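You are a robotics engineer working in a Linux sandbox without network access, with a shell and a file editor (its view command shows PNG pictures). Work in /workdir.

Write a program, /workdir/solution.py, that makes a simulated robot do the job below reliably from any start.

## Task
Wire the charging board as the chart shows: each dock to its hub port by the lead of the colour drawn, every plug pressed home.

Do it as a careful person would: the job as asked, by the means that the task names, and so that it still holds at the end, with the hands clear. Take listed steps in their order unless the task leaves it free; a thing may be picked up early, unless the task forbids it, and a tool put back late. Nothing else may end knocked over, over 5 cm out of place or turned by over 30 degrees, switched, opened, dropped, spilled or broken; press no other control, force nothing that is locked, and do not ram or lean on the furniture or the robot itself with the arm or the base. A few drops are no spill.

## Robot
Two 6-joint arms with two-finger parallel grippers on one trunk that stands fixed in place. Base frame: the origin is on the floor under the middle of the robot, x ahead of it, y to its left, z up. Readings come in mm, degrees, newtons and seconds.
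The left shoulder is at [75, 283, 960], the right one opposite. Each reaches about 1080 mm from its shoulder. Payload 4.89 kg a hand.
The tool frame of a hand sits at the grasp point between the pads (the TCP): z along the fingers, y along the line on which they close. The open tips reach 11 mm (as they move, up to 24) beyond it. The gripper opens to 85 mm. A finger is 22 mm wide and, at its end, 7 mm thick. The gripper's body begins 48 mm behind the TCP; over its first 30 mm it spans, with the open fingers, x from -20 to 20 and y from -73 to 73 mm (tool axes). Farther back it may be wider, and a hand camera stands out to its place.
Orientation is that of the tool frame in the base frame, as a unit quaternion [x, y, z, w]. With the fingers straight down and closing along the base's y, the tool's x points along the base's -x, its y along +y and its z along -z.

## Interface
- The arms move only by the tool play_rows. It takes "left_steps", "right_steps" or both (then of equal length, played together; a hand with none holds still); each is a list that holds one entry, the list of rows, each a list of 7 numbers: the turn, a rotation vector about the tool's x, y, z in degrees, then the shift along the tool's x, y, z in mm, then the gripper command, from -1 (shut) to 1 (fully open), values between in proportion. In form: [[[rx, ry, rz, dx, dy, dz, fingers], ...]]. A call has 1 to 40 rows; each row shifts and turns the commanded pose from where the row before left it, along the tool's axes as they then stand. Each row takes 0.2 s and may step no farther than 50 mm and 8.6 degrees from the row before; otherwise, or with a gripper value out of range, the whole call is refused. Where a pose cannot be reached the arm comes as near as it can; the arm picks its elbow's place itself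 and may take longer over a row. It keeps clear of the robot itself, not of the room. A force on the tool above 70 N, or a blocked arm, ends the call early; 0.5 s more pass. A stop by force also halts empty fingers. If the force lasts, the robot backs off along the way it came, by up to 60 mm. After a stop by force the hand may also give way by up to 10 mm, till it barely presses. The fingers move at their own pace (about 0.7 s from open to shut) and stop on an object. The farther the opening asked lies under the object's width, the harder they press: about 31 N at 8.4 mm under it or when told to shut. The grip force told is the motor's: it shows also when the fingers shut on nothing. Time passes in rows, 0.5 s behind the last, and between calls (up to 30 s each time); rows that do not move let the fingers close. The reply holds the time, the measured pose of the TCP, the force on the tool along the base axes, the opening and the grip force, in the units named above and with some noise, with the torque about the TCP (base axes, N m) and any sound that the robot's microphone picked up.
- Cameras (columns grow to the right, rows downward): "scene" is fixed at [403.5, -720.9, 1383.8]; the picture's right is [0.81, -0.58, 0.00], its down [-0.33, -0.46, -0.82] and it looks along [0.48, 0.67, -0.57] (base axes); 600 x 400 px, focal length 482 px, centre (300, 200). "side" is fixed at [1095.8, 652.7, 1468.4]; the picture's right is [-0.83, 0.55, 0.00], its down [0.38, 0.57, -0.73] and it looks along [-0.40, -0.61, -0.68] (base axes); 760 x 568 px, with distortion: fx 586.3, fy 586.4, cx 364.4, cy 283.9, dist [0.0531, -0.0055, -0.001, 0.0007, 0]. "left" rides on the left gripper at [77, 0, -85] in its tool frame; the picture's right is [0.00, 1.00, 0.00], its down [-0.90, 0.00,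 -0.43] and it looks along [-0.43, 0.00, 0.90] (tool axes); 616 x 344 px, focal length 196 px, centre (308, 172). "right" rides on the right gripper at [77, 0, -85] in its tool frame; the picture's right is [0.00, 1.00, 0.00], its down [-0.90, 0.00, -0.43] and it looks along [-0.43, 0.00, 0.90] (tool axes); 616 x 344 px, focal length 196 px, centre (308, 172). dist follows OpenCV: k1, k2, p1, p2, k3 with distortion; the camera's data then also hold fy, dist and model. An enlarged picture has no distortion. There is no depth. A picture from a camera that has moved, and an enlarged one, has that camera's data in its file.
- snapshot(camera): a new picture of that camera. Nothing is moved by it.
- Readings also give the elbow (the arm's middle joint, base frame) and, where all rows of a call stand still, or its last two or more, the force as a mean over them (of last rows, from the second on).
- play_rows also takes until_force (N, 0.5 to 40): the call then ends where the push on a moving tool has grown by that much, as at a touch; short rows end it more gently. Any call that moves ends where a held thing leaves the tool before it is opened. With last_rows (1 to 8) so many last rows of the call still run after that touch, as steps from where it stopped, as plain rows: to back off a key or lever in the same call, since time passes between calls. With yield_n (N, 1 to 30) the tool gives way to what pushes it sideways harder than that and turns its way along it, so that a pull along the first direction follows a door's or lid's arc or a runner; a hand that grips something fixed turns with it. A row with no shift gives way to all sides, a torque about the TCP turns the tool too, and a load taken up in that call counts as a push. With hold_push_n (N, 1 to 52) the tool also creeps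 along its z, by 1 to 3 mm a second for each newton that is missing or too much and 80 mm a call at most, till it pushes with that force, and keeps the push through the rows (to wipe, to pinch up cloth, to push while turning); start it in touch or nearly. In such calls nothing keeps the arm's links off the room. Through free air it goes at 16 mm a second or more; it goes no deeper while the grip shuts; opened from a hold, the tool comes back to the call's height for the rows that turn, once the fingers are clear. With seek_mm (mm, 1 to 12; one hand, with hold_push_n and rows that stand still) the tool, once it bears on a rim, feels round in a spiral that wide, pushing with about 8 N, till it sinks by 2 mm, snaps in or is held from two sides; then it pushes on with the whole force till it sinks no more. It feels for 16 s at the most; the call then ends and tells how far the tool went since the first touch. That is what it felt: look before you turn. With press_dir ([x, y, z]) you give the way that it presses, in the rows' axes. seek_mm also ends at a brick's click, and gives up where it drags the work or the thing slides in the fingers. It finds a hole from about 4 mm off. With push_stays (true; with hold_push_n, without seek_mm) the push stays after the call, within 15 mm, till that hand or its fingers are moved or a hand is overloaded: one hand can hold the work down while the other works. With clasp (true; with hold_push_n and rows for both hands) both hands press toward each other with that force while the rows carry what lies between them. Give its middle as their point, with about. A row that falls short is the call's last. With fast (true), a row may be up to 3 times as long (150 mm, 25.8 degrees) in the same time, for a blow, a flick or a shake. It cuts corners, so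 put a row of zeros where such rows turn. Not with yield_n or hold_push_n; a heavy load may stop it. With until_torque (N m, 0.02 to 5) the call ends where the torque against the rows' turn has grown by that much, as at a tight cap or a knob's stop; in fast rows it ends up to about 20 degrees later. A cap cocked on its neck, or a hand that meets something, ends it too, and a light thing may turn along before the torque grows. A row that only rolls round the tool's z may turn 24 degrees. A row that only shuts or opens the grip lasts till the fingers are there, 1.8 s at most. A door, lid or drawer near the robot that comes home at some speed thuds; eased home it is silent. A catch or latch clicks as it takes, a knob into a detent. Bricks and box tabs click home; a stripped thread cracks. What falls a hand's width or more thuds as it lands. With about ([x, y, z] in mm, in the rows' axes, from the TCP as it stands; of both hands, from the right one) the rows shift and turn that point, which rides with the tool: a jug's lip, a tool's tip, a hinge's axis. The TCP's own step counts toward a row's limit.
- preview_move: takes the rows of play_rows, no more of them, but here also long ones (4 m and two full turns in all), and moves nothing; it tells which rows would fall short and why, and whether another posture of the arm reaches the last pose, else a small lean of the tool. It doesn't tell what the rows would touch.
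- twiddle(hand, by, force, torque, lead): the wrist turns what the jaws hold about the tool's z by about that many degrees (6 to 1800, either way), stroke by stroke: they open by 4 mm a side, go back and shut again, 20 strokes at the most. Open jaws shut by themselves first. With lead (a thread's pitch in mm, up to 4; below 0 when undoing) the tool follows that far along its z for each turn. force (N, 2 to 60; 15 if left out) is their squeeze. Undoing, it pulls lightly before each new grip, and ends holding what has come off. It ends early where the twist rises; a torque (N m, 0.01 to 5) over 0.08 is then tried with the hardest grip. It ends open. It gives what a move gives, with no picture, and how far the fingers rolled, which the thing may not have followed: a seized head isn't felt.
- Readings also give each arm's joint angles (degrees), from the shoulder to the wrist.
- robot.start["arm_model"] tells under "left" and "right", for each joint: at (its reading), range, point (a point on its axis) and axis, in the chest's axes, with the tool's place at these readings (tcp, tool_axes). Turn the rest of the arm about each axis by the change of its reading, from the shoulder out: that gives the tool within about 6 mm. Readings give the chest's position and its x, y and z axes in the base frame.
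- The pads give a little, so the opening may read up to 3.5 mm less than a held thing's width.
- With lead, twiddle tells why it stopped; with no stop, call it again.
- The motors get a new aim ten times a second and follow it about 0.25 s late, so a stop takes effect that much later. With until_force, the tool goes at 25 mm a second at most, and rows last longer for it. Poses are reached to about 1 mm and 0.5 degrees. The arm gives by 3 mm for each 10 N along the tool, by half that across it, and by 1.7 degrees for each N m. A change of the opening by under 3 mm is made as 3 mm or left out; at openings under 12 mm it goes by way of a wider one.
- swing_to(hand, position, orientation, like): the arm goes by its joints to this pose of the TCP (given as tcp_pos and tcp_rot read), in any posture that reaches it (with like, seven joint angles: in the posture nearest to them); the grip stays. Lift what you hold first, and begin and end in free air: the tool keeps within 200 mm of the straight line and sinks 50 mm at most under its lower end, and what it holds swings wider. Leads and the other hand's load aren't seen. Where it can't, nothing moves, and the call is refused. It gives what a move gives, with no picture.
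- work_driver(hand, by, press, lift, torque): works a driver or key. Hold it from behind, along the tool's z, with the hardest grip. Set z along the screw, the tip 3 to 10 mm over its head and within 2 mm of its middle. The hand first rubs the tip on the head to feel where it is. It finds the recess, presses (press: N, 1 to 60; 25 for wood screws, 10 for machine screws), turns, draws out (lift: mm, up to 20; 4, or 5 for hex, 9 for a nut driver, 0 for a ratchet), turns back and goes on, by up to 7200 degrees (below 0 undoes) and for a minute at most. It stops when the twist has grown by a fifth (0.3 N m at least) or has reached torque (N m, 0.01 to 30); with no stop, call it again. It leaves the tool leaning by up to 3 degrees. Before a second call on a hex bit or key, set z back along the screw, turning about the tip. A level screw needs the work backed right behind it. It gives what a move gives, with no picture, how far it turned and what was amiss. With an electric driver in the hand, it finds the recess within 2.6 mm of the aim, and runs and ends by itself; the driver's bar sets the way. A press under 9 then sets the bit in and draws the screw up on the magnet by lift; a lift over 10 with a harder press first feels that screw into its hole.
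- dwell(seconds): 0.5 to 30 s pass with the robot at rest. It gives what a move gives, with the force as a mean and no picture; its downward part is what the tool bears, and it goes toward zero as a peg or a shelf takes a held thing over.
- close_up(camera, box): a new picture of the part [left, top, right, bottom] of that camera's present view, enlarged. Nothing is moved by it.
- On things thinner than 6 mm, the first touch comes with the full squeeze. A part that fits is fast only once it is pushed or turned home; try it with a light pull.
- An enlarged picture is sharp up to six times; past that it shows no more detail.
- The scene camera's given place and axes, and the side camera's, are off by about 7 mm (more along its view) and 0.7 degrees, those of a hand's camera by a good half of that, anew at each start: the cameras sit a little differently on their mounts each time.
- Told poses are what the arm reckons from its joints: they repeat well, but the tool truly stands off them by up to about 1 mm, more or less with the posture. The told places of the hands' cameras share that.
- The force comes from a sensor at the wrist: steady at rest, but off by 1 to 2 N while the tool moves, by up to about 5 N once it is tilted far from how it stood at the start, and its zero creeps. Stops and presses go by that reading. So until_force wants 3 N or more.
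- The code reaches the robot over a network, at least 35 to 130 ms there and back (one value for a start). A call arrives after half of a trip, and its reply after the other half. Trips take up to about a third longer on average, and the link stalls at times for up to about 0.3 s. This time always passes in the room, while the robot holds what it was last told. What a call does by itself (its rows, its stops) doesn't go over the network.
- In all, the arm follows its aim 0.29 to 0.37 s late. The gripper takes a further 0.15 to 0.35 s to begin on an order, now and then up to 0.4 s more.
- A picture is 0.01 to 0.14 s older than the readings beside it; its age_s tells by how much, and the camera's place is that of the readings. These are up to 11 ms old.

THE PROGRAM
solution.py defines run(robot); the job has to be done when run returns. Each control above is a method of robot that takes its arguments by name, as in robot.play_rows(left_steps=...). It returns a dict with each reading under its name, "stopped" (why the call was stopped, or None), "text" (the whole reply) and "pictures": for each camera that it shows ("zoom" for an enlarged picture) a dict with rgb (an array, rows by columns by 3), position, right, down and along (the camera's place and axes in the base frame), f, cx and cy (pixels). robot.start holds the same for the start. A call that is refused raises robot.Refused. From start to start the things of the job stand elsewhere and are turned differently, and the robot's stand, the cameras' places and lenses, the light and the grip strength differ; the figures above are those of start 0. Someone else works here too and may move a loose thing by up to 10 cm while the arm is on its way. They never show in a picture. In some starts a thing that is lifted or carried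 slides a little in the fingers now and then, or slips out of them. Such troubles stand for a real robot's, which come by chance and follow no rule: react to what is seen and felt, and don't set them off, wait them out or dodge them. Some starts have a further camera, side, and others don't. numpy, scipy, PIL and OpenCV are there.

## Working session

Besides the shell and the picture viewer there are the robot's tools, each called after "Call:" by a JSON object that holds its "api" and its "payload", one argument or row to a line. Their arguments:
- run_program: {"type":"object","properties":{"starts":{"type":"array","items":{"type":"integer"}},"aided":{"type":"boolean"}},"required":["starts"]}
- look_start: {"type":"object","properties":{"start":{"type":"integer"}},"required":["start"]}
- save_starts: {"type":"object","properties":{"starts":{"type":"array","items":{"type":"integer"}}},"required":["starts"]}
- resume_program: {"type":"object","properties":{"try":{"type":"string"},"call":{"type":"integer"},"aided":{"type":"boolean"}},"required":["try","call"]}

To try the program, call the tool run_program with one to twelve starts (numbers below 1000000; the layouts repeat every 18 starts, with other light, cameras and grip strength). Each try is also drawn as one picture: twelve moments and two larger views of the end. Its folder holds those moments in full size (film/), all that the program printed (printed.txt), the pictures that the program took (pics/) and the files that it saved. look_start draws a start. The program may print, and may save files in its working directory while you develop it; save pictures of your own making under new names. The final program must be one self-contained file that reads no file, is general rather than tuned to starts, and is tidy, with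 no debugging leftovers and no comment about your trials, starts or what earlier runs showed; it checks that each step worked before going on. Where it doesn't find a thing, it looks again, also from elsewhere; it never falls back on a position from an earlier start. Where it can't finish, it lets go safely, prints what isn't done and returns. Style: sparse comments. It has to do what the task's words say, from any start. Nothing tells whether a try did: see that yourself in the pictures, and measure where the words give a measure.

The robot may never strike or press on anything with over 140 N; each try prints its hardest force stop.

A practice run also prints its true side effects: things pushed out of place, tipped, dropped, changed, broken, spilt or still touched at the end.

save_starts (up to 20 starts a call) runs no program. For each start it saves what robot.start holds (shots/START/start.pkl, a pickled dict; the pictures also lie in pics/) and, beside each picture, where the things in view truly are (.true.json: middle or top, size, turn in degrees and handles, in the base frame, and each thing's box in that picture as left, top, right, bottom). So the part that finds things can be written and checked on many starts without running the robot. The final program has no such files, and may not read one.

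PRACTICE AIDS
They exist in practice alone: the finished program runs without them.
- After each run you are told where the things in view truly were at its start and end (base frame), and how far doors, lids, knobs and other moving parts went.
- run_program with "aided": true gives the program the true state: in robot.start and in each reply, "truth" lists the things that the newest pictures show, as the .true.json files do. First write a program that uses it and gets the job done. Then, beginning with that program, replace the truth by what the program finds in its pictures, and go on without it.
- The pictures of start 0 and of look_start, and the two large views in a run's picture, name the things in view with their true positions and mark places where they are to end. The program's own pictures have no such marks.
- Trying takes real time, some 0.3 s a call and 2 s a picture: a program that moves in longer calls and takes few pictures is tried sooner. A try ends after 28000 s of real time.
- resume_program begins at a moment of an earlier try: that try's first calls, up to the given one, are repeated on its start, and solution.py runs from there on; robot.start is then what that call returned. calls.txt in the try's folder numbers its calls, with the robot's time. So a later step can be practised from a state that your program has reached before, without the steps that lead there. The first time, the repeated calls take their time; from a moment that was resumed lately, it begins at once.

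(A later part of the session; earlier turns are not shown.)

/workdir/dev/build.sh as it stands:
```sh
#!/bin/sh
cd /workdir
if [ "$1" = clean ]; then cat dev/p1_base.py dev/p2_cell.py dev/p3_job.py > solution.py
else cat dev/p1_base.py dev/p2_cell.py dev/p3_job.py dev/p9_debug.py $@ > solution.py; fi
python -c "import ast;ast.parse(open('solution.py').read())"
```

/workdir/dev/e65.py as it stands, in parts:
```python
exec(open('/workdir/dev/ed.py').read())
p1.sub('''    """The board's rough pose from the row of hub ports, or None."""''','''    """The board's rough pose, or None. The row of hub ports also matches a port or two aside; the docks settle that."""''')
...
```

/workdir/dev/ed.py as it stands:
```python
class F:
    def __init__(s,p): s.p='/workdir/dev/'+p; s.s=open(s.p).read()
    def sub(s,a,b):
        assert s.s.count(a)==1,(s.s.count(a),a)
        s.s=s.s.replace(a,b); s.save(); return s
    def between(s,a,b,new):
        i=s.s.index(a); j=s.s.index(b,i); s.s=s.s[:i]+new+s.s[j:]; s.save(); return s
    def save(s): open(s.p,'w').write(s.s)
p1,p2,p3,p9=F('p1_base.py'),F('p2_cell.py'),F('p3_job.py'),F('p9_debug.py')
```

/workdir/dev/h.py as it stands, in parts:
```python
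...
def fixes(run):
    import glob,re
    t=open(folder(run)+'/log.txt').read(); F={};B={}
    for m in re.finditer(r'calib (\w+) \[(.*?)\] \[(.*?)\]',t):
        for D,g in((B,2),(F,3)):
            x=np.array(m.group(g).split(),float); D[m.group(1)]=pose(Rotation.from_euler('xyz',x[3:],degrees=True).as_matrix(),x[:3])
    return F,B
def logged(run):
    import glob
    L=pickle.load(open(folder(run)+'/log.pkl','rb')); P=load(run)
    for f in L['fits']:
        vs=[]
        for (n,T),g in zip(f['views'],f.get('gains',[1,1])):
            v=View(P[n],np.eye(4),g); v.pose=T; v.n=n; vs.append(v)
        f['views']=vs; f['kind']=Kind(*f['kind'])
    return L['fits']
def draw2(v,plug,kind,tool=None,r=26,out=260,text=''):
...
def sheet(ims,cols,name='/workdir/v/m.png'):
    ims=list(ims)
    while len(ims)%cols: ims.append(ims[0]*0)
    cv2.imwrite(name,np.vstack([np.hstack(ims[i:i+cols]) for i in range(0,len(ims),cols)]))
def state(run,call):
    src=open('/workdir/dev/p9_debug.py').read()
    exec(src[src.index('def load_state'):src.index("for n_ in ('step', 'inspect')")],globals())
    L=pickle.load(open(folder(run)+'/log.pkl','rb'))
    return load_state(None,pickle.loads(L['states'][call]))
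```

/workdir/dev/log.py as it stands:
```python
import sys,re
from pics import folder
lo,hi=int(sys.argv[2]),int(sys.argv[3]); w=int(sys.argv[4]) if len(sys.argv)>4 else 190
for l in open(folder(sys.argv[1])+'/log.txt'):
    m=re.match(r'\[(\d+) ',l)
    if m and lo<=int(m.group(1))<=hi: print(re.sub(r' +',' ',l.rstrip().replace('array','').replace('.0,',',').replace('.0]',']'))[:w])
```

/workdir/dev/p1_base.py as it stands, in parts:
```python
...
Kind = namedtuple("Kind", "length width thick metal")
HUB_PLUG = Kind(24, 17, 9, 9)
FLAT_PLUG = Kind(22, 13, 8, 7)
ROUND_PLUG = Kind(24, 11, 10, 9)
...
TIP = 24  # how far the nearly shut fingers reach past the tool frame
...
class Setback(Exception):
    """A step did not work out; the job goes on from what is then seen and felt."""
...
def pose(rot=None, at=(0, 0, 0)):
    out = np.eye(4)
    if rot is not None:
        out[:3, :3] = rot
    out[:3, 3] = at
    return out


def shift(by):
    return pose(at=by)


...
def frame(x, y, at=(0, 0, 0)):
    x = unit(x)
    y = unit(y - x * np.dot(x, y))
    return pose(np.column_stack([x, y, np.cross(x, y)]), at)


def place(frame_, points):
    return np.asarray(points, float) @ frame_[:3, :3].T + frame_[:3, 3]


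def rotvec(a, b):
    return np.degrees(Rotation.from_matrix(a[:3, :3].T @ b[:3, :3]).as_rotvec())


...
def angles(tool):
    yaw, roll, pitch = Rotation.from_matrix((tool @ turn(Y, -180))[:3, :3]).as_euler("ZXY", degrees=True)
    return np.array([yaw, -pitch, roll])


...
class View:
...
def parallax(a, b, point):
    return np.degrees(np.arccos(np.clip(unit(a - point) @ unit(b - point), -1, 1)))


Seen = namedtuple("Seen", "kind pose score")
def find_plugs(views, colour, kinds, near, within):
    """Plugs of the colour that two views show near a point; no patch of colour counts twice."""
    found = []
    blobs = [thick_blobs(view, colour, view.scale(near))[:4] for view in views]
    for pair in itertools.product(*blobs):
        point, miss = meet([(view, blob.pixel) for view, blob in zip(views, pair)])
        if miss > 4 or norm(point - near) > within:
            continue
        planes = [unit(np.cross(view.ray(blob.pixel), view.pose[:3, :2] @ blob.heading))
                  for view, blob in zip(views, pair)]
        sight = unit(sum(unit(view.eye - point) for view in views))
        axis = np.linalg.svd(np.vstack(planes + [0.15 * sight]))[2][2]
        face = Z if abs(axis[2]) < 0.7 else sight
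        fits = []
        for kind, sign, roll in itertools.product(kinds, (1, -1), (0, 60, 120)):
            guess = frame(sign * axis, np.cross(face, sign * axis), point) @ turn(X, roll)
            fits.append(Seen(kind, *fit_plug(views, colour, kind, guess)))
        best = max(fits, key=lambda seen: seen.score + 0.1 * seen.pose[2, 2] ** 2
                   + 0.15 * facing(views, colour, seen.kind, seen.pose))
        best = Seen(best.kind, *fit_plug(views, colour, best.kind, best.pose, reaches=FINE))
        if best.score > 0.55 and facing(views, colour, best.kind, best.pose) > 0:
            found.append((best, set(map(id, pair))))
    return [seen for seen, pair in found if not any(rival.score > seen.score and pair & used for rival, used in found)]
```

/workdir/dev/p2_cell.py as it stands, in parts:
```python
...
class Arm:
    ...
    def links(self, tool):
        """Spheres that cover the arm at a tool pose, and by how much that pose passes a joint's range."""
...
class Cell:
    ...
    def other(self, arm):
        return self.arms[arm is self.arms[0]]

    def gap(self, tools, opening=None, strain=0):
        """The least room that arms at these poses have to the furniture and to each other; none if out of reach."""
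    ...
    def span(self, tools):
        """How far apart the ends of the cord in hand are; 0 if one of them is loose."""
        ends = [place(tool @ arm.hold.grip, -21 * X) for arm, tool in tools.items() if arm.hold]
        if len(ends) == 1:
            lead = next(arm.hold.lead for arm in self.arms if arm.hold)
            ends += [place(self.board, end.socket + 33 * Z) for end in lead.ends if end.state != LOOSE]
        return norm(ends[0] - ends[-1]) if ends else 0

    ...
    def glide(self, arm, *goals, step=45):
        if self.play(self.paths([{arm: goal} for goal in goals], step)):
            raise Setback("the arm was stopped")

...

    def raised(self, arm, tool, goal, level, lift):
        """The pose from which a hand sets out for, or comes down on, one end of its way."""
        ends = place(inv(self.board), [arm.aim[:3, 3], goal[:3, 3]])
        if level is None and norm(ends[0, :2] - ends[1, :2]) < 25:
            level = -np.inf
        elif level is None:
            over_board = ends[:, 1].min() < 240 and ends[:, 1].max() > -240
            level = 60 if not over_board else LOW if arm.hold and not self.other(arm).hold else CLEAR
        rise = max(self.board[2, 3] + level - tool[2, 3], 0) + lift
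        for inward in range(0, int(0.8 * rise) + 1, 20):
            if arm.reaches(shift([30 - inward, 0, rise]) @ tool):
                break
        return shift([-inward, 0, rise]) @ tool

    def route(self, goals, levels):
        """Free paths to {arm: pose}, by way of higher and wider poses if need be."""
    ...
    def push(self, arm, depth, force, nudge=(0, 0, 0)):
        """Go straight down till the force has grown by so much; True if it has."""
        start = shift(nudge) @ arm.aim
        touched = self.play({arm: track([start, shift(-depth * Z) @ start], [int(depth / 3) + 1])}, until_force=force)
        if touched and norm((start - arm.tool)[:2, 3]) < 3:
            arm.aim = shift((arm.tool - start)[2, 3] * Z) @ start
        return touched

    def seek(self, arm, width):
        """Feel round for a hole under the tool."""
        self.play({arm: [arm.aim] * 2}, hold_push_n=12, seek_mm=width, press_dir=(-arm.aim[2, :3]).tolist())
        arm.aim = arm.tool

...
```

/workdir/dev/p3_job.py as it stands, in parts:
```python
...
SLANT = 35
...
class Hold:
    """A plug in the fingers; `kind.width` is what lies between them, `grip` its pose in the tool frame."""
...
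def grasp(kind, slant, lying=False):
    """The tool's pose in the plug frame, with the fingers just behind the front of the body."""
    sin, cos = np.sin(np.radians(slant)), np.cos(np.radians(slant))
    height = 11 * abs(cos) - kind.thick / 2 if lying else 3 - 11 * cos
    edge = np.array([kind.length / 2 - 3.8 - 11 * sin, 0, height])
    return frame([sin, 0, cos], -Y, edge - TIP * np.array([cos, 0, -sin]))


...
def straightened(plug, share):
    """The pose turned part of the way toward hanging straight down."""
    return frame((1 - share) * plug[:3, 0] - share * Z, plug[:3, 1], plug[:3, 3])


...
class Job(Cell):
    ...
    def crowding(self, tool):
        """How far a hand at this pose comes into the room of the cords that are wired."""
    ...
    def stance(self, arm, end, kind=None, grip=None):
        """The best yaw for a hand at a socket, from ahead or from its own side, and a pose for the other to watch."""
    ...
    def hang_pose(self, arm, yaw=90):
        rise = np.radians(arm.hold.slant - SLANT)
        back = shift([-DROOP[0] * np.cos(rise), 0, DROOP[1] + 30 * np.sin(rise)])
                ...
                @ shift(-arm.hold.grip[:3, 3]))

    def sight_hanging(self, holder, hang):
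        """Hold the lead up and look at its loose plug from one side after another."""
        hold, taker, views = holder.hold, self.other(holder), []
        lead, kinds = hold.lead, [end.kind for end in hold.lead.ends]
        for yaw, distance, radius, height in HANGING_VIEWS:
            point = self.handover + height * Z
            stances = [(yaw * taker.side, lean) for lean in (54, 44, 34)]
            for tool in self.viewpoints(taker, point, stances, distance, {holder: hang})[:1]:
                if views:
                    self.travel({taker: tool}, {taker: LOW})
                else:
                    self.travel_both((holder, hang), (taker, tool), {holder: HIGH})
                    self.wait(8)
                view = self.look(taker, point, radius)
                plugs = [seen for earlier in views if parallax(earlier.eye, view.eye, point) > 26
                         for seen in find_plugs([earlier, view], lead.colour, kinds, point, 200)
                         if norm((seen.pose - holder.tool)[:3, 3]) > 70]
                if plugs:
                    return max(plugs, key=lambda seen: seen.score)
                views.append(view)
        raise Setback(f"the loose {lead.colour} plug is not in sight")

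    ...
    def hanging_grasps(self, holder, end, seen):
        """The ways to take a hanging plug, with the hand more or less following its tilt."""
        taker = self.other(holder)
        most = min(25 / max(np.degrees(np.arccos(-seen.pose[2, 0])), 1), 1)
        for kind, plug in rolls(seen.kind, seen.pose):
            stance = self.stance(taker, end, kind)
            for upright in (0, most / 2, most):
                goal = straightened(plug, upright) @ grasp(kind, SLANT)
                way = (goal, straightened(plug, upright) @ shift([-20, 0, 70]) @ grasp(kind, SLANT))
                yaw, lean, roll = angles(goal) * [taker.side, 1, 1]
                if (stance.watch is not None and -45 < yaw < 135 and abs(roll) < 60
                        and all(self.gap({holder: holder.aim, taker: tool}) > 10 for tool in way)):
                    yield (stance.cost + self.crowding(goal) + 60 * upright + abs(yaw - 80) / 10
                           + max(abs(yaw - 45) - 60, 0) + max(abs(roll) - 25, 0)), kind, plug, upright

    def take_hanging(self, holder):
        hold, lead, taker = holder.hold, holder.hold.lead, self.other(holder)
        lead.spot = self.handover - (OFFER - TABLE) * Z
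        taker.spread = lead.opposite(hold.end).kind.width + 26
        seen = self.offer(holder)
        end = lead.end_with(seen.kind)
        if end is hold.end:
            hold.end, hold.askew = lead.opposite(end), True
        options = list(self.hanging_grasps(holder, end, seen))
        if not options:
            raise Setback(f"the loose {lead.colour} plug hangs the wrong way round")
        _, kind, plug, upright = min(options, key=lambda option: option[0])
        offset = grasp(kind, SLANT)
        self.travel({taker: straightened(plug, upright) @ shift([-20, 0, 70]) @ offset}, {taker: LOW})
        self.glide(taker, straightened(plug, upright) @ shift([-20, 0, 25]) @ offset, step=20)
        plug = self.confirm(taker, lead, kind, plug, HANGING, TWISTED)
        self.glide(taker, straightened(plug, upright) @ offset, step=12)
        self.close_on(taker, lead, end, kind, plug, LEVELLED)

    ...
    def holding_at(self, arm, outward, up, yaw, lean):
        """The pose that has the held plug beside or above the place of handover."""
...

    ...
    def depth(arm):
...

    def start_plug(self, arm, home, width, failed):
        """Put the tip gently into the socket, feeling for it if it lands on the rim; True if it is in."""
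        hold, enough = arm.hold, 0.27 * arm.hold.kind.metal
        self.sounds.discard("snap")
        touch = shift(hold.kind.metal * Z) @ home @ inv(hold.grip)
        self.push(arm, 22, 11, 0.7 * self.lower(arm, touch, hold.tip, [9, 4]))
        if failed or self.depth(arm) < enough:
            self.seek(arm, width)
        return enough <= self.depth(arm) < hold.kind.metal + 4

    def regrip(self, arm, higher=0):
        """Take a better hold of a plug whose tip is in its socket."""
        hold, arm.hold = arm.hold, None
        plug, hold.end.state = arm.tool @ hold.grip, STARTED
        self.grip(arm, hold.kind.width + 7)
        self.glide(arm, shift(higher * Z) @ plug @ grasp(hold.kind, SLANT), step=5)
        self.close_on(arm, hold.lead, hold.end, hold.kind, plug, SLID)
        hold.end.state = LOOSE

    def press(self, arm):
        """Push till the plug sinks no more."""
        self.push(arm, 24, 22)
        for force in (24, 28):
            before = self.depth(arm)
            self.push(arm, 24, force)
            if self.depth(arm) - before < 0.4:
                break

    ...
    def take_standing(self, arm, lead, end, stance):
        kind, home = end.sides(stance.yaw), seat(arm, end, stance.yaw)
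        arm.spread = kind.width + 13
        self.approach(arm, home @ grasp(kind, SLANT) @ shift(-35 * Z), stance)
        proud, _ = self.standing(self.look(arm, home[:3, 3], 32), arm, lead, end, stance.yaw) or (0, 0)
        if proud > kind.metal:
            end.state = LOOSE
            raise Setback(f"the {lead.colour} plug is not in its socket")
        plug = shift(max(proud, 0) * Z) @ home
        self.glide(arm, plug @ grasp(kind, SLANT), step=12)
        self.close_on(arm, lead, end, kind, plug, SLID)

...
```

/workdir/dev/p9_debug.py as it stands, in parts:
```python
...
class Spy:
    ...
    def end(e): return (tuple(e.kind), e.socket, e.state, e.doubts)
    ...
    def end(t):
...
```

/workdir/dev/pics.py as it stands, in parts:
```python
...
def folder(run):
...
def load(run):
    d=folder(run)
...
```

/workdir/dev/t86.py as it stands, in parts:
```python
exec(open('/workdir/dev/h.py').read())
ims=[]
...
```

View /workdir/v/m.png

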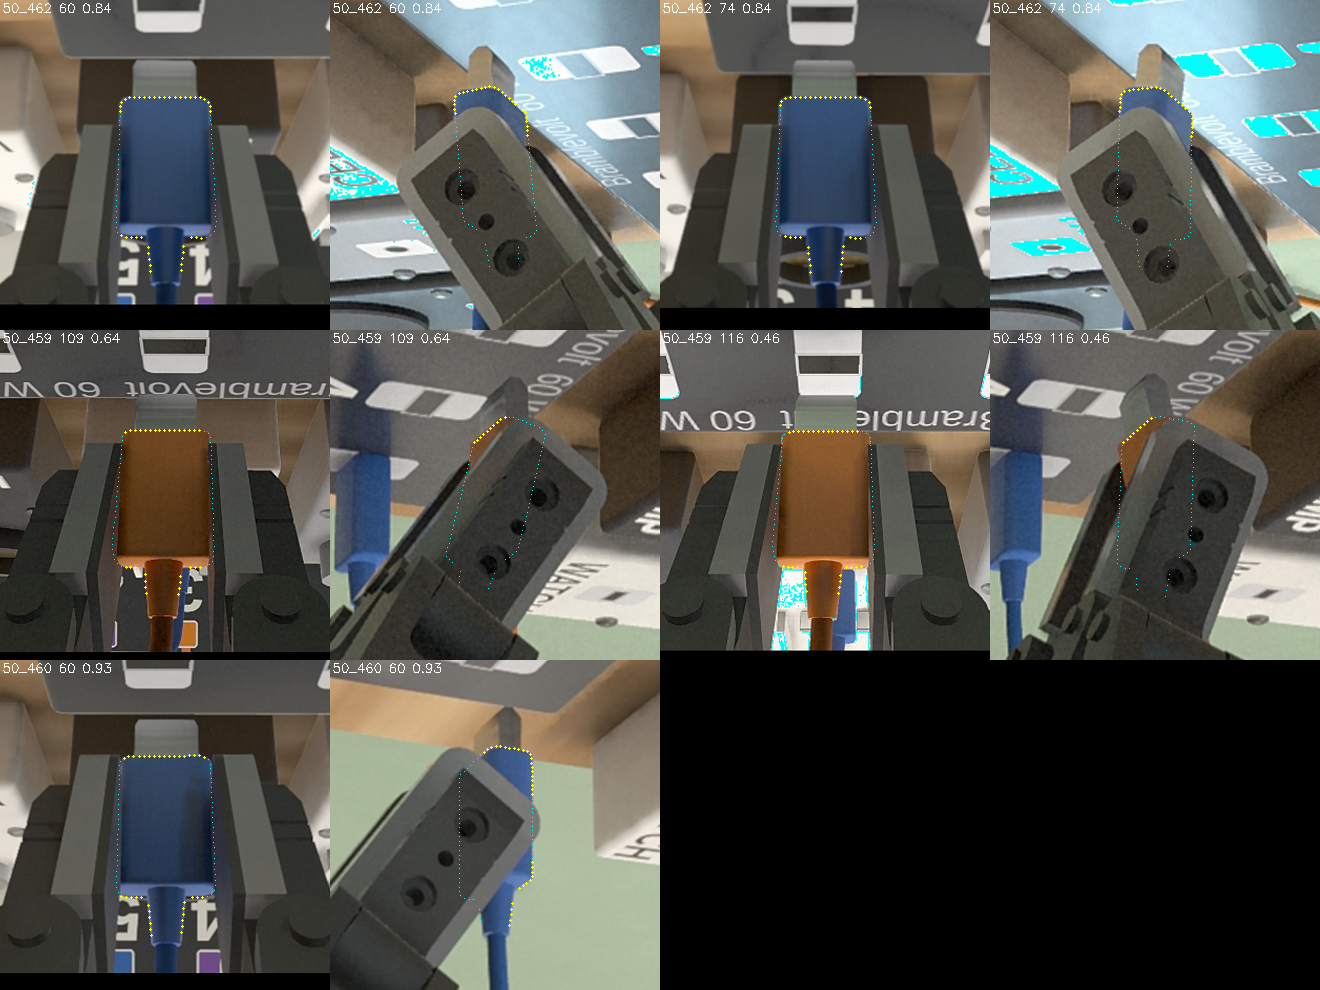

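```bash
cd /workdir && cat > dev/t87.py <<'E'
exec(open('/workdir/dev/h.py').read())
ims=[]
for run,n,name,colour,dock in (('50_459',144,'right','orange',ROUND_PLUG),('50_462',95,'left','blue',FLAT_PLUG),('50_462',103,'left','blue',FLAT_PLUG),('50_462',115,'left','blue',FLAT_PLUG)):
    F,B=fixes(run); P=load(run); L=logged(run)
    conf=[x for x in L if x['n']==n+3][0]
    gains=[x for x in pickle.load(open(folder(run)+'/log.pkl','rb'))['fits'] if x['n']==n+3][0]['gains'][0]
    ns=[k for k in sorted(P) if k<=n][-2:]
    views=[View(P[k],F[name],gains) for k in ns]
    for kind in (dock,HUB_PLUG):
        r=find_plugs(views,colour,[kind],conf['guess'][:3,3],50)
        print(run,n,kind.width,[(round(float(s.score),2),s.pose[:3,3],s.pose[2,:2]) for s in r])
        for v,k in zip(views,ns): ims.append(draw2(v,r[0].pose if r else conf['guess'],kind,out=260,text=f'{run} {k} {kind.width}'))
sheet(ims,4)
job=state('50_459',150)
for a in job.arms: print(a.name,a.aim[:3,3],angles(a.aim),a.hold.slant)
now={a:a.aim for a in job.arms}; goals={arm: job.holding_at(arm, 95, 40, 45, SLANT) for arm in job.arms}
print(job.gap(now),job.gap(goals),job.span(now),job.span(goals),[a.links(a.aim)[1] for a in job.arms])
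try: job.route(goals,{}); print('ok')
except NoWay: print('noway')
E
python dev/t87.py
```

```text
50_459 144 11 [(0.61, array([583.75,  -2.69, 997.49]), array([-0.85, -0.43]))]
50_459 144 17 []
50_462 95 13 [(0.73, array([631.36,   5.47, 999.58]), array([-0.85,  0.37]))]
50_462 95 17 [(0.58, array([633.08,   4.77, 998.81]), array([-0.89,  0.42]))]
50_462 103 13 [(0.75, array([631.77,   5.61, 999.83]), array([-0.85, -0.37]))]
50_462 103 17 [(0.6, array([633.29,   4.91, 998.82]), array([-0.89,  0.41]))]
50_462 115 13 [(0.64, array([636.58,   9.12, 997.76]), array([-0.86,  0.32]))]
50_462 115 17 [(0.58, array([636.21,  11.25, 998.28]), array([-0.86, -0.1 ]))]
right [ 586.22  -10.4  1016.09] [37.97 13.97 24.  ] 34.98974466162175
left [ 582.32  -46.41 1295.83] [ 90. -55.   0.] 34.518607592743365
-1.3480118111987025 124.66557208594497 276.39840277857917 190.15498448790237 [np.float64(-46.879599307465405), np.float64(-21.356716431002276)]
noway
```

View /workdir/v/m.png

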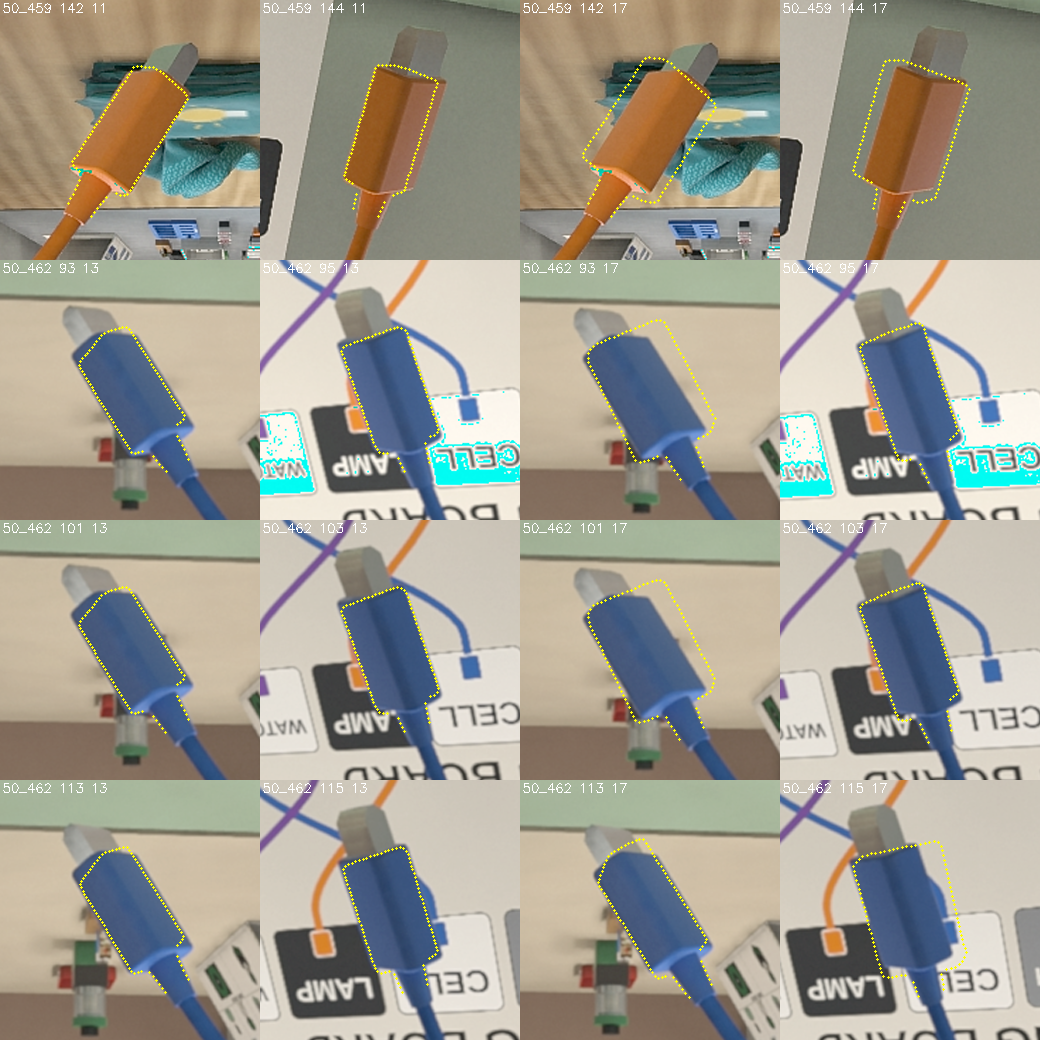

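```bash
cd /workdir && sed -i 's/itertools.product(kinds, (1, -1), (0, 60, 120))/itertools.product(kinds, (1, -1), range(0, 180, 30))/' dev/p1_base.py && python dev/t87.py | head -8
```

```text
50_459 144 11 [(0.61, array([583.75,  -2.69, 997.49]), array([-0.85, -0.43]))]
50_459 144 17 [(0.75, array([584.23,  -1.37, 997.4 ]), array([-0.86,  0.22]))]
50_462 95 13 [(0.73, array([631.36,   5.47, 999.58]), array([-0.85,  0.37]))]
50_462 95 17 [(0.64, array([ 631.95,    5.79, 1000.22]), array([-0.86,  0.2 ]))]
50_462 103 13 [(0.76, array([631.77,   5.62, 999.82]), array([-0.85, -0.37]))]
50_462 103 17 [(0.61, array([ 632.29,    5.37, 1000.06]), array([-0.86,  0.2 ]))]
50_462 115 13 [(0.64, array([636.58,   9.12, 997.76]), array([-0.86,  0.32]))]
50_462 115 17 [(0.68, array([637.09,  10.14, 998.52]), array([-0.86,  0.16]))]
```

```bash
cd /workdir && python dev/log.py 50_459 296 470 175 | grep -v -E "options|socket|felt|  fit|hoisted|stance" | cut -c1-175 | head -90
```

```text
[298 738s] push 11 True nudge [-0.13 -0.18 0. ] tool [ 544.4 -152.7 817.6] err [1.62 0.13 0. ] F [2.1, 1.3, -0.9] tip [ 0.41 0.34 -4.73]
[299 740s] ~ heard: snap
[299 740s] push 22 True nudge 0 tool [ 544.4 -152.8 812.6] err [1.62 0.03 0. ] F [2, 1.6, 1.9] tip [ 0.73 0.31 -9.57]
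[300 742s] push 24 True nudge 0 tool [ 544.5 -152.8 812.5] err [1.72 0.03 0. ] F [2.5, 1.3, 2.1] tip [ 0.9 0.28 -9.63]
[302 746s] survey []
[302 746s] == pick_up orange
[307 753s] find_plugs [(17, ([633.73, 287.84, 754.18]), -47, ([0.01, 0.91]), 0.62, 1.0)] []
[307 753s] pick hub cost 186.1 slant 35 open 25.5 width 9 roll -0.41 tool [ 41.95 -55.45 0. ]
[309 758s] fit 1 orange 9 moved [ 0.06 0.85 0.01 -0.09 -0. -0.18] score 0.36 cov 1.00
[309 758s] !! setback the orange plug is not where it was
[309 758s] == pick_up orange
[312 762s] == stir orange
[314 763s] pinch [678.55 215.23 763.31] [12. -0. 0.]
[316 770s] == pick_up orange
[321 776s] find_plugs [(11, ([618.83, 183.16, 747.17]), -48, ([-0.1 , -0.03]), 0.87, 1.0)] []
[321 776s] pick dock cost 110.6 slant 42 open 22.9 width 11 roll 0.00 tool [ 41.97 -42.34 0. ]
[323 780s] fit 1 orange 11 moved [-0.67 -0.55 -0.01 0.01 -0. 0.57] score 0.93 cov 1.00
[325 783s] push 4 False nudge [-0.46 -0.04 -0. ] tool [630. 194.1 767.1] err [ 0.43 -0.03 1.55] F [-1.2, 0.2, 0.4]
[326 784s] shut 11.2
[327 784s] fit 1 orange 11 moved [ 0.19 0.04 -0. 0. -0.03 -0.07] score 0.95 cov 1.00
[327 784s] left open 11.2 32.6 grip [-1.96 -0.04 24.84] slant 42.4 over -3.9 fit 11
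[329 792s] == take_hanging left orange
[334 808s] find_plugs [(17, ([590.14, -6.48, 993.4 ]), -130, ([-0.88, 0.18]), 0.8, 0.8)] []
[337 813s] fit 1 orange 17 moved [ 0.08 -0.3 -0.6 0.17 0.37 0.23] score 0.99 cov 1.00
[337 813s] fit 1 orange 17 moved [ 0.08 -0.28 -0.59 0.72 0.36 0.27] score 0.99 cov 1.00
[339 817s] shut 17.1
[340 817s] fit 1 orange 17 moved [-0.19 0.46 0.88 0. -1.57 -0.12] score 0.70 cov 1.00
[340 817s] right open 17.1 33.4 grip [ 2.96 -0.46 18.91] slant 59.9 over -2.5 fit 00
[340 817s] == let_hang right orange
[342 820s] == take_hanging left orange
[347 836s] find_plugs [(17, ([591.61, -7.46, 993.14]), -131, ([-0.87, 0.2 ]), 0.76, 0.8)] []
[347 836s] !! setback the loose orange plug hangs the wrong way round
[347 836s] == take_hanging left orange
[352 851s] find_plugs [(17, ([591.39, -7.61, 993.31]), -131, ([-0.87, 0.21]), 0.78, 0.8)] []
[355 856s] fit 1 orange 17 moved [ 0.08 -0.21 -0.52 0.07 0.4 0.06] score 0.99 cov 1.00
[355 856s] fit 1 orange 17 moved [ 0.08 -0.2 -0.51 0.31 0.4 0.08] score 0.99 cov 1.00
[357 859s] shut 17.6
[358 859s] fit 1 orange 17 moved [ 0.15 -0.12 -0.43 -0. 0.99 0.15] score 0.84 cov 1.00
[358 859s] right open 17.6 33.0 grip [ 2.46 0.12 19.78] slant 56.7 over -2.5 fit 00
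[358 859s] == let_hang right orange
[360 862s] == lay_down left orange
[360 862s] !! setback no free way for the arms
[365 880s] push 4 False nudge 0 tool [625.6 197.1 767.9] err [2.13 1.53 1.28] F [-0.1, 1.5, 0.3] tip [-38.82 350.68 -34.33]
[367 883s] == pick_up orange
[372 888s] find_plugs [] []
[374 890s] find_plugs [(17, ([636.6 , 293.98, 750.51]), 113, ([0.21, 0.74]), 0.82, 1.0)] []
[374 890s] pick hub cost 193.7 slant 42 open 27.8 width 9 roll 0.64 tool [ 36.77 -60.05 0. ]
[376 894s] fit 1 orange 9 moved [ 0.47 -0.36 0. 0.09 0. 0.21] score 0.93 cov 1.00
[378 898s] push 4 False nudge [-2.18 -1.92 -0. ] tool [651.5 305.4 761.9] err [1.72 1.45 2.23] F [-1.4, -0.2, 0.4]
[379 899s] shut 17.6
[380 899s] fit 1 orange 17 moved [ 0.59 0.11 0. -0. 0.01 0.02] score 0.47 cov 1.00
[380 899s] left open 17.6 32.9 grip [-0.26 -0.11 23.16] slant 42.4 over -3.8 fit 11
[381 904s] !! setback a plug has left the fingers
[381 904s] == pick_up orange
[384 909s] == stir orange
[386 910s] pinch [710.91 411.12 763.31] [84. -0. 0.]
[387 912s] ~ heard: thud
[389 915s] push 4 True nudge [-1.87 -1.28 -0. ] tool [711.2 411.4 767.8] err [2.16 1.57 0. ] F [-0.2, 0, 1.3]
[390 916s] shut 0.0
[392 919s] !! setback the fingers have missed the orange cord
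[392 919s] == pick_up orange
[398 925s] find_plugs [] []
[400 927s] find_plugs [] []
[402 929s] find_plugs [] []
[404 934s] find_plugs [] []
[406 939s] find_plugs [] []
[406 939s] == stir orange
[408 943s] pinch [725.19 496.63 763.31] [84. -0. 0.]
[410 948s] == pick_up orange
[416 954s] find_plugs [(17, ([639.4 , 410.98, 747.22]), 32, ([-0.01, -0.49]), 0.88, 1.0), (11, ([670.7 , 373.59, 745.21]), 176, ([-0.04, 1. ]), 0.9, 1.0)] []
[416 954s] pick hub cost 111.7 slant 50 open 29.4 width 17 roll -0.49 tool [121.71 -39.63 0. ]
[418 960s] fit 1 orange 17 moved [ 0. -0.53 -0.01 0. -0.04 -0.29] score 0.99 cov 1.00
[420 963s] push 4 False nudge [-1.19 -1.98 0. ] tool [631.2 424. 765.8] err [ 1.52 1.96 -0.18] F [0.7, 1.3, 0.7]
[421 964s] shut 19.3
[423 967s] !! setback the fingers have closed to 19.3 mm, not on the orange plug
[423 967s] == pick_up orange
[425 969s] == stir orange
[427 970s] pinch [622.11 458.41 763.31] [72. -0. 0.]
[430 976s] push 4 True nudge [-0.82 -2.1 0. ] tool [623. 458.5 764.4] err [1.71 2.19 0. ] F [-0.9, 0.6, 1.1]
[431 977s] shut 1.7
[431 977s] == lay_down left orange
[434 991s] push 4 True nudge 0 tool [625.1 180.6 764.3] err [1.59 2.04 0. ] F [-0.4, 0.4, 0.7] tip [ 61.68 292.25 -41.05]
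[436 994s] == pick_up orange
[441 999s] find_plugs [(11, ([642.26, 289.23, 746.4 ]), -157, ([0.14, 0.04]), 0.87, 1.0)] []
[441 999s] pick dock cost 123.4 slant 50 open 22.9 width 11 roll -0.00 tool [-67.64 -47.9 0. ]
[443 1004s] fit 1 orange 11 moved [ 0.67 -0.29 -0. 0.01 0.01 -0.24] score 0.98 cov 1.00
[445 1007s] push 4 False nudge [-1.31 -2.88 -0. ] tool [649.7 272.5 764.1] err [1.84 2.39 2. ] F [-1.3, -1, 2]
[446 1009s] shut 11.2
[447 1009s] fit 1 orange 11 moved [ 0.36 0.72 -0. -0.01 0.02 0.16] score 0.78 cov 1.00
[447 1009s] left open 11.2 32.6 grip [-0.29 -0.72 26.48] slant 49.4 over -5.0 fit 10
```

```bash
cd /workdir && cat > dev/t88.py <<'E'
exec(open('/workdir/dev/h.py').read())
import glob,re,os,json
rows=[]
for d in sorted(glob.glob('/workdir/runs/050_start*'))+sorted(glob.glob('/workdir/runs/049_start*'))[1:]:
    run=str(int(os.path.basename(d)[:3]))+'_'+d.split('start')[1]
    L=pickle.load(open(d+'/log.pkl','rb')); fits=L['fits']; pics={n:p for n,p,_ in L['pics']}
    t=open(d+'/log.txt').read()
    for c in fits:
        if tuple(c['play'])!=(0.3,4,4,6,3,4): continue
        g=[x for x in fits if x['n']==c['n']+3 and x['tool'] is not None]
        if not g or g[0]['kind']!=c['kind']: continue
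        g=g[0]; kind=Kind(*c['kind'])
        best=max((x for x in fits if x['n']==c['n']),key=lambda x:x['out'][1])['out'][0]
        def told(n): p=pics[n]; return frame(p['right'],np.asarray(p['down']),p['position'])
        cam=inv(g['tool'])@told(g['n'])
        pre=told(c['n'])@inv(cam)
        pre_goal=c['guess']@shift([-20,0,25])@grasp(kind,35); goal=best@grasp(kind,35)
        if norm(rotvec(goal,g['tool']))>3: continue
        e1=place(pre,TIP*Z)-place(pre_goal,TIP*Z); e2=place(g['tool'],TIP*Z)-place(goal,TIP*Z)
        rows.append((run,c['n'],kind.width,e1,e2))
E1=np.array([r[3] for r in rows]);E2=np.array([r[4] for r in rows])
print(len(rows),'pre',E1.mean(0),E1.std(0),'final',E2.mean(0),E2.std(0),'diff',(E2-E1).mean(0),(E2-E1).std(0))
print([np.corrcoef(E1[:,i],E2[:,i])[0,1].round(2) for i in range(3)])
for r in sorted(rows,key=lambda r:-norm(r[4]))[:14]: print(*r)
E
python dev/t88.py
```

```text
126 pre [ 0.    0.1  -0.55] [1.37 0.96 1.27] final [-0.06  0.14 -0.57] [1.38 0.93 1.31] diff [-0.06  0.04 -0.03] [0.4  0.38 0.4 ]
[np.float64(0.96), np.float64(0.92), np.float64(0.95)]
49_407 93 17 [-0.32 -0.02 -4.8 ] [-0.92  0.01 -4.59]
49_428 329 17 [-3.51 -0.76 -0.74] [-4.24 -0.36 -0.98]
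49_404 245 8 [ 3.44 -1.59 -1.61] [ 3.27 -1.97 -1.72]
49_397 217 8 [ 0.5  -2.17 -3.42] [ 0.12 -1.56 -3.62]
49_398 196 8 [-0.82  0.66 -2.9 ] [-1.46  0.06 -3.65]
50_460 141 17 [ 2.62 -0.42 -2.88] [ 2.49 -0.36 -3.02]
49_407 227 17 [ 2.13 -0.84 -2.92] [ 1.82 -1.84 -2.8 ]
50_459 92 17 [ 1.16 -0.87 -3.88] [ 1.04 -0.74 -3.52]
49_398 243 8 [-2.63  1.43 -0.25] [-3.43  1.36  0.48]
50_462 342 8 [-1.33  1.08 -2.62] [-1.76  1.07 -3.02]
49_397 92 10 [ 1.12  0.62 -3.5 ] [ 1.78  0.39 -3.15]
50_457 153 17 [-2.28  0.6  -1.77] [-2.86  1.11 -1.89]
50_457 96 11 [-2.22  0.64 -1.95] [-2.44  0.79 -2.31]
49_398 143 17 [-0.72  0.18 -3.58] [-1.24 -0.23 -3.21]
```

```bash
cd /workdir && cat > dev/e66.py <<'E'
exec(open('/workdir/dev/ed.py').read())
p2.sub('''    def raised(self, arm, tool, goal, level, lift):''','''    def close_in(self, arm, goal, step):
        """Go to a pose nearby, allowing for how far the fingers now stand off their aim."""
        self.glide(arm, shift(place(arm.aim, TIP * Z) - place(arm.tool, TIP * Z)) @ goal, step=step)

    def raised(self, arm, tool, goal, level, lift):''')
p3.sub('''        self.glide(taker, straightened(plug, upright) @ offset, step=12)
''','''        goal = straightened(plug, upright) @ offset
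        if self.gap({holder: holder.aim, taker: goal}, strain=3) < 0:
            raise Setback(f"the loose {lead.colour} plug has turned away")
        self.close_in(taker, goal, 12)
''')
p3.sub("self.glide(arm, shift(higher * Z) @ plug @ grasp(hold.kind, SLANT), step=5)","self.close_in(arm, shift(higher * Z) @ plug @ grasp(hold.kind, SLANT), 5)")
p3.sub("self.glide(arm, plug @ grasp(kind, SLANT), step=12)","self.close_in(arm, plug @ grasp(kind, SLANT), 12)")
p3.sub('''        hold, taker, views = holder.hold, self.other(holder), []
        lead, kinds = hold.lead, [end.kind for end in hold.lead.ends]
''','''        hold, lead, taker, views = holder.hold, holder.hold.lead, self.other(holder), []
''')
p3.sub('''                         for seen in find_plugs([earlier, view], lead.colour, kinds, point, 200)
''','''                         for end in lead.ends for seen in find_plugs([earlier, view], lead.colour, [end.kind], point, 200)
''')
p3.sub("return max(plugs, key=lambda seen: seen.score)\n","return max(plugs, key=lambda seen: seen.score - 0.2 * (seen.kind == hold.end.kind))\n")
p3.sub('''                    yield (stance.cost + self.crowding(goal) + 60 * upright + abs(yaw - 80) / 10
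''','''                    poor = not Hold(holder.hold.lead, end, kind, inv(goal) @ plug).fit_to_start
                    yield (stance.cost + self.crowding(goal) + 60 * upright + 100 * poor + abs(yaw - 80) / 10
''')
p3.sub("            if self.depth(arm) - before < 0.4:\n","            if self.depth(arm) - before < 0.4 or self.depth(arm) > arm.hold.kind.metal:\n")
p3.sub('''            self.seek(arm, width)
''','''            self.seek(arm, width)
        tip = place(inv(arm.board) @ arm.tool, hold.tip) - hold.end.socket
        if failed and 1.5 < -tip[2] < enough and norm(tip[:2]) < 2:
            self.push(arm, 15, 18)  # wedged in the mouth of the socket
''')
E
python dev/e66.py && dev/build.sh && awk 'length>120{print FILENAME": "FNR": "length}' dev/p1_base.py dev/p2_cell.py dev/p3_job.py; grep -l astray dev/e*.py | head -3; grep -h -B3 -A6 astray $(grep -l astray dev/e*.py | head -1) | head -40
```

```text
dev/p3_job.py: 498: 122
dev/e40.py
""","""            stopped = bool(reply["stopped"])
            for arm in self.arms:
                arm.note(reply)
                astray = norm((arm.aim - arm.tool)[:3, 3]) > 5
                stopped |= astray and "out of reach" in reply["text"]
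                if astray or (reply["stopped"] and arm in paths):
                    arm.aim = arm.tool
""")
p2.sub("""            if reply["stopped"]:
                return True
""","""            if stopped:
                return True
```

```bash
cd /workdir && cat > dev/e67.py <<'E'
exec(open('/workdir/dev/ed.py').read())
p3.sub('''                plugs = [seen for earlier in views if parallax(earlier.eye, view.eye, point) > 26
                         for end in lead.ends for seen in find_plugs([earlier, view], lead.colour, [end.kind], point, 200)
''','''                pairs = [[earlier, view] for earlier in views if parallax(earlier.eye, view.eye, point) > 26]
                plugs = [seen for pair in pairs for end in lead.ends
                         for seen in find_plugs(pair, lead.colour, [end.kind], point, 200)
''')
E
python dev/e67.py && dev/build.sh && awk 'length>120{print FILENAME": "FNR": "length}' dev/p1_base.py dev/p2_cell.py dev/p3_job.py; python - <<'E'
exec(open('/workdir/dev/h.py').read())
for k in (HUB_PLUG,FLAT_PLUG,ROUND_PLUG): print(inv(grasp(k,35))[:3,3])
job=state('50_459',84)
h=[a for a in job.arms if a.hold][0]; h.aim=job.hang_pose(h); job.other(h).spread=43
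seen=Seen(HUB_PLUG,frame(-Z,[np.cos(.35),np.sin(.35),0],[578,-5,985]),0.8)
print([(round(c),k.width,u) for c,k,p,u in job.hanging_grasps(h,h.hold.lead.hub,seen)])
E
```

```text
[ 3.84 -0.   19.  ]
[ 4.41 -0.   19.82]
[ 3.84 -0.   19.  ]
[(22, 17, 0), (52, 17, 0.5), (82, 17, 1)]
```

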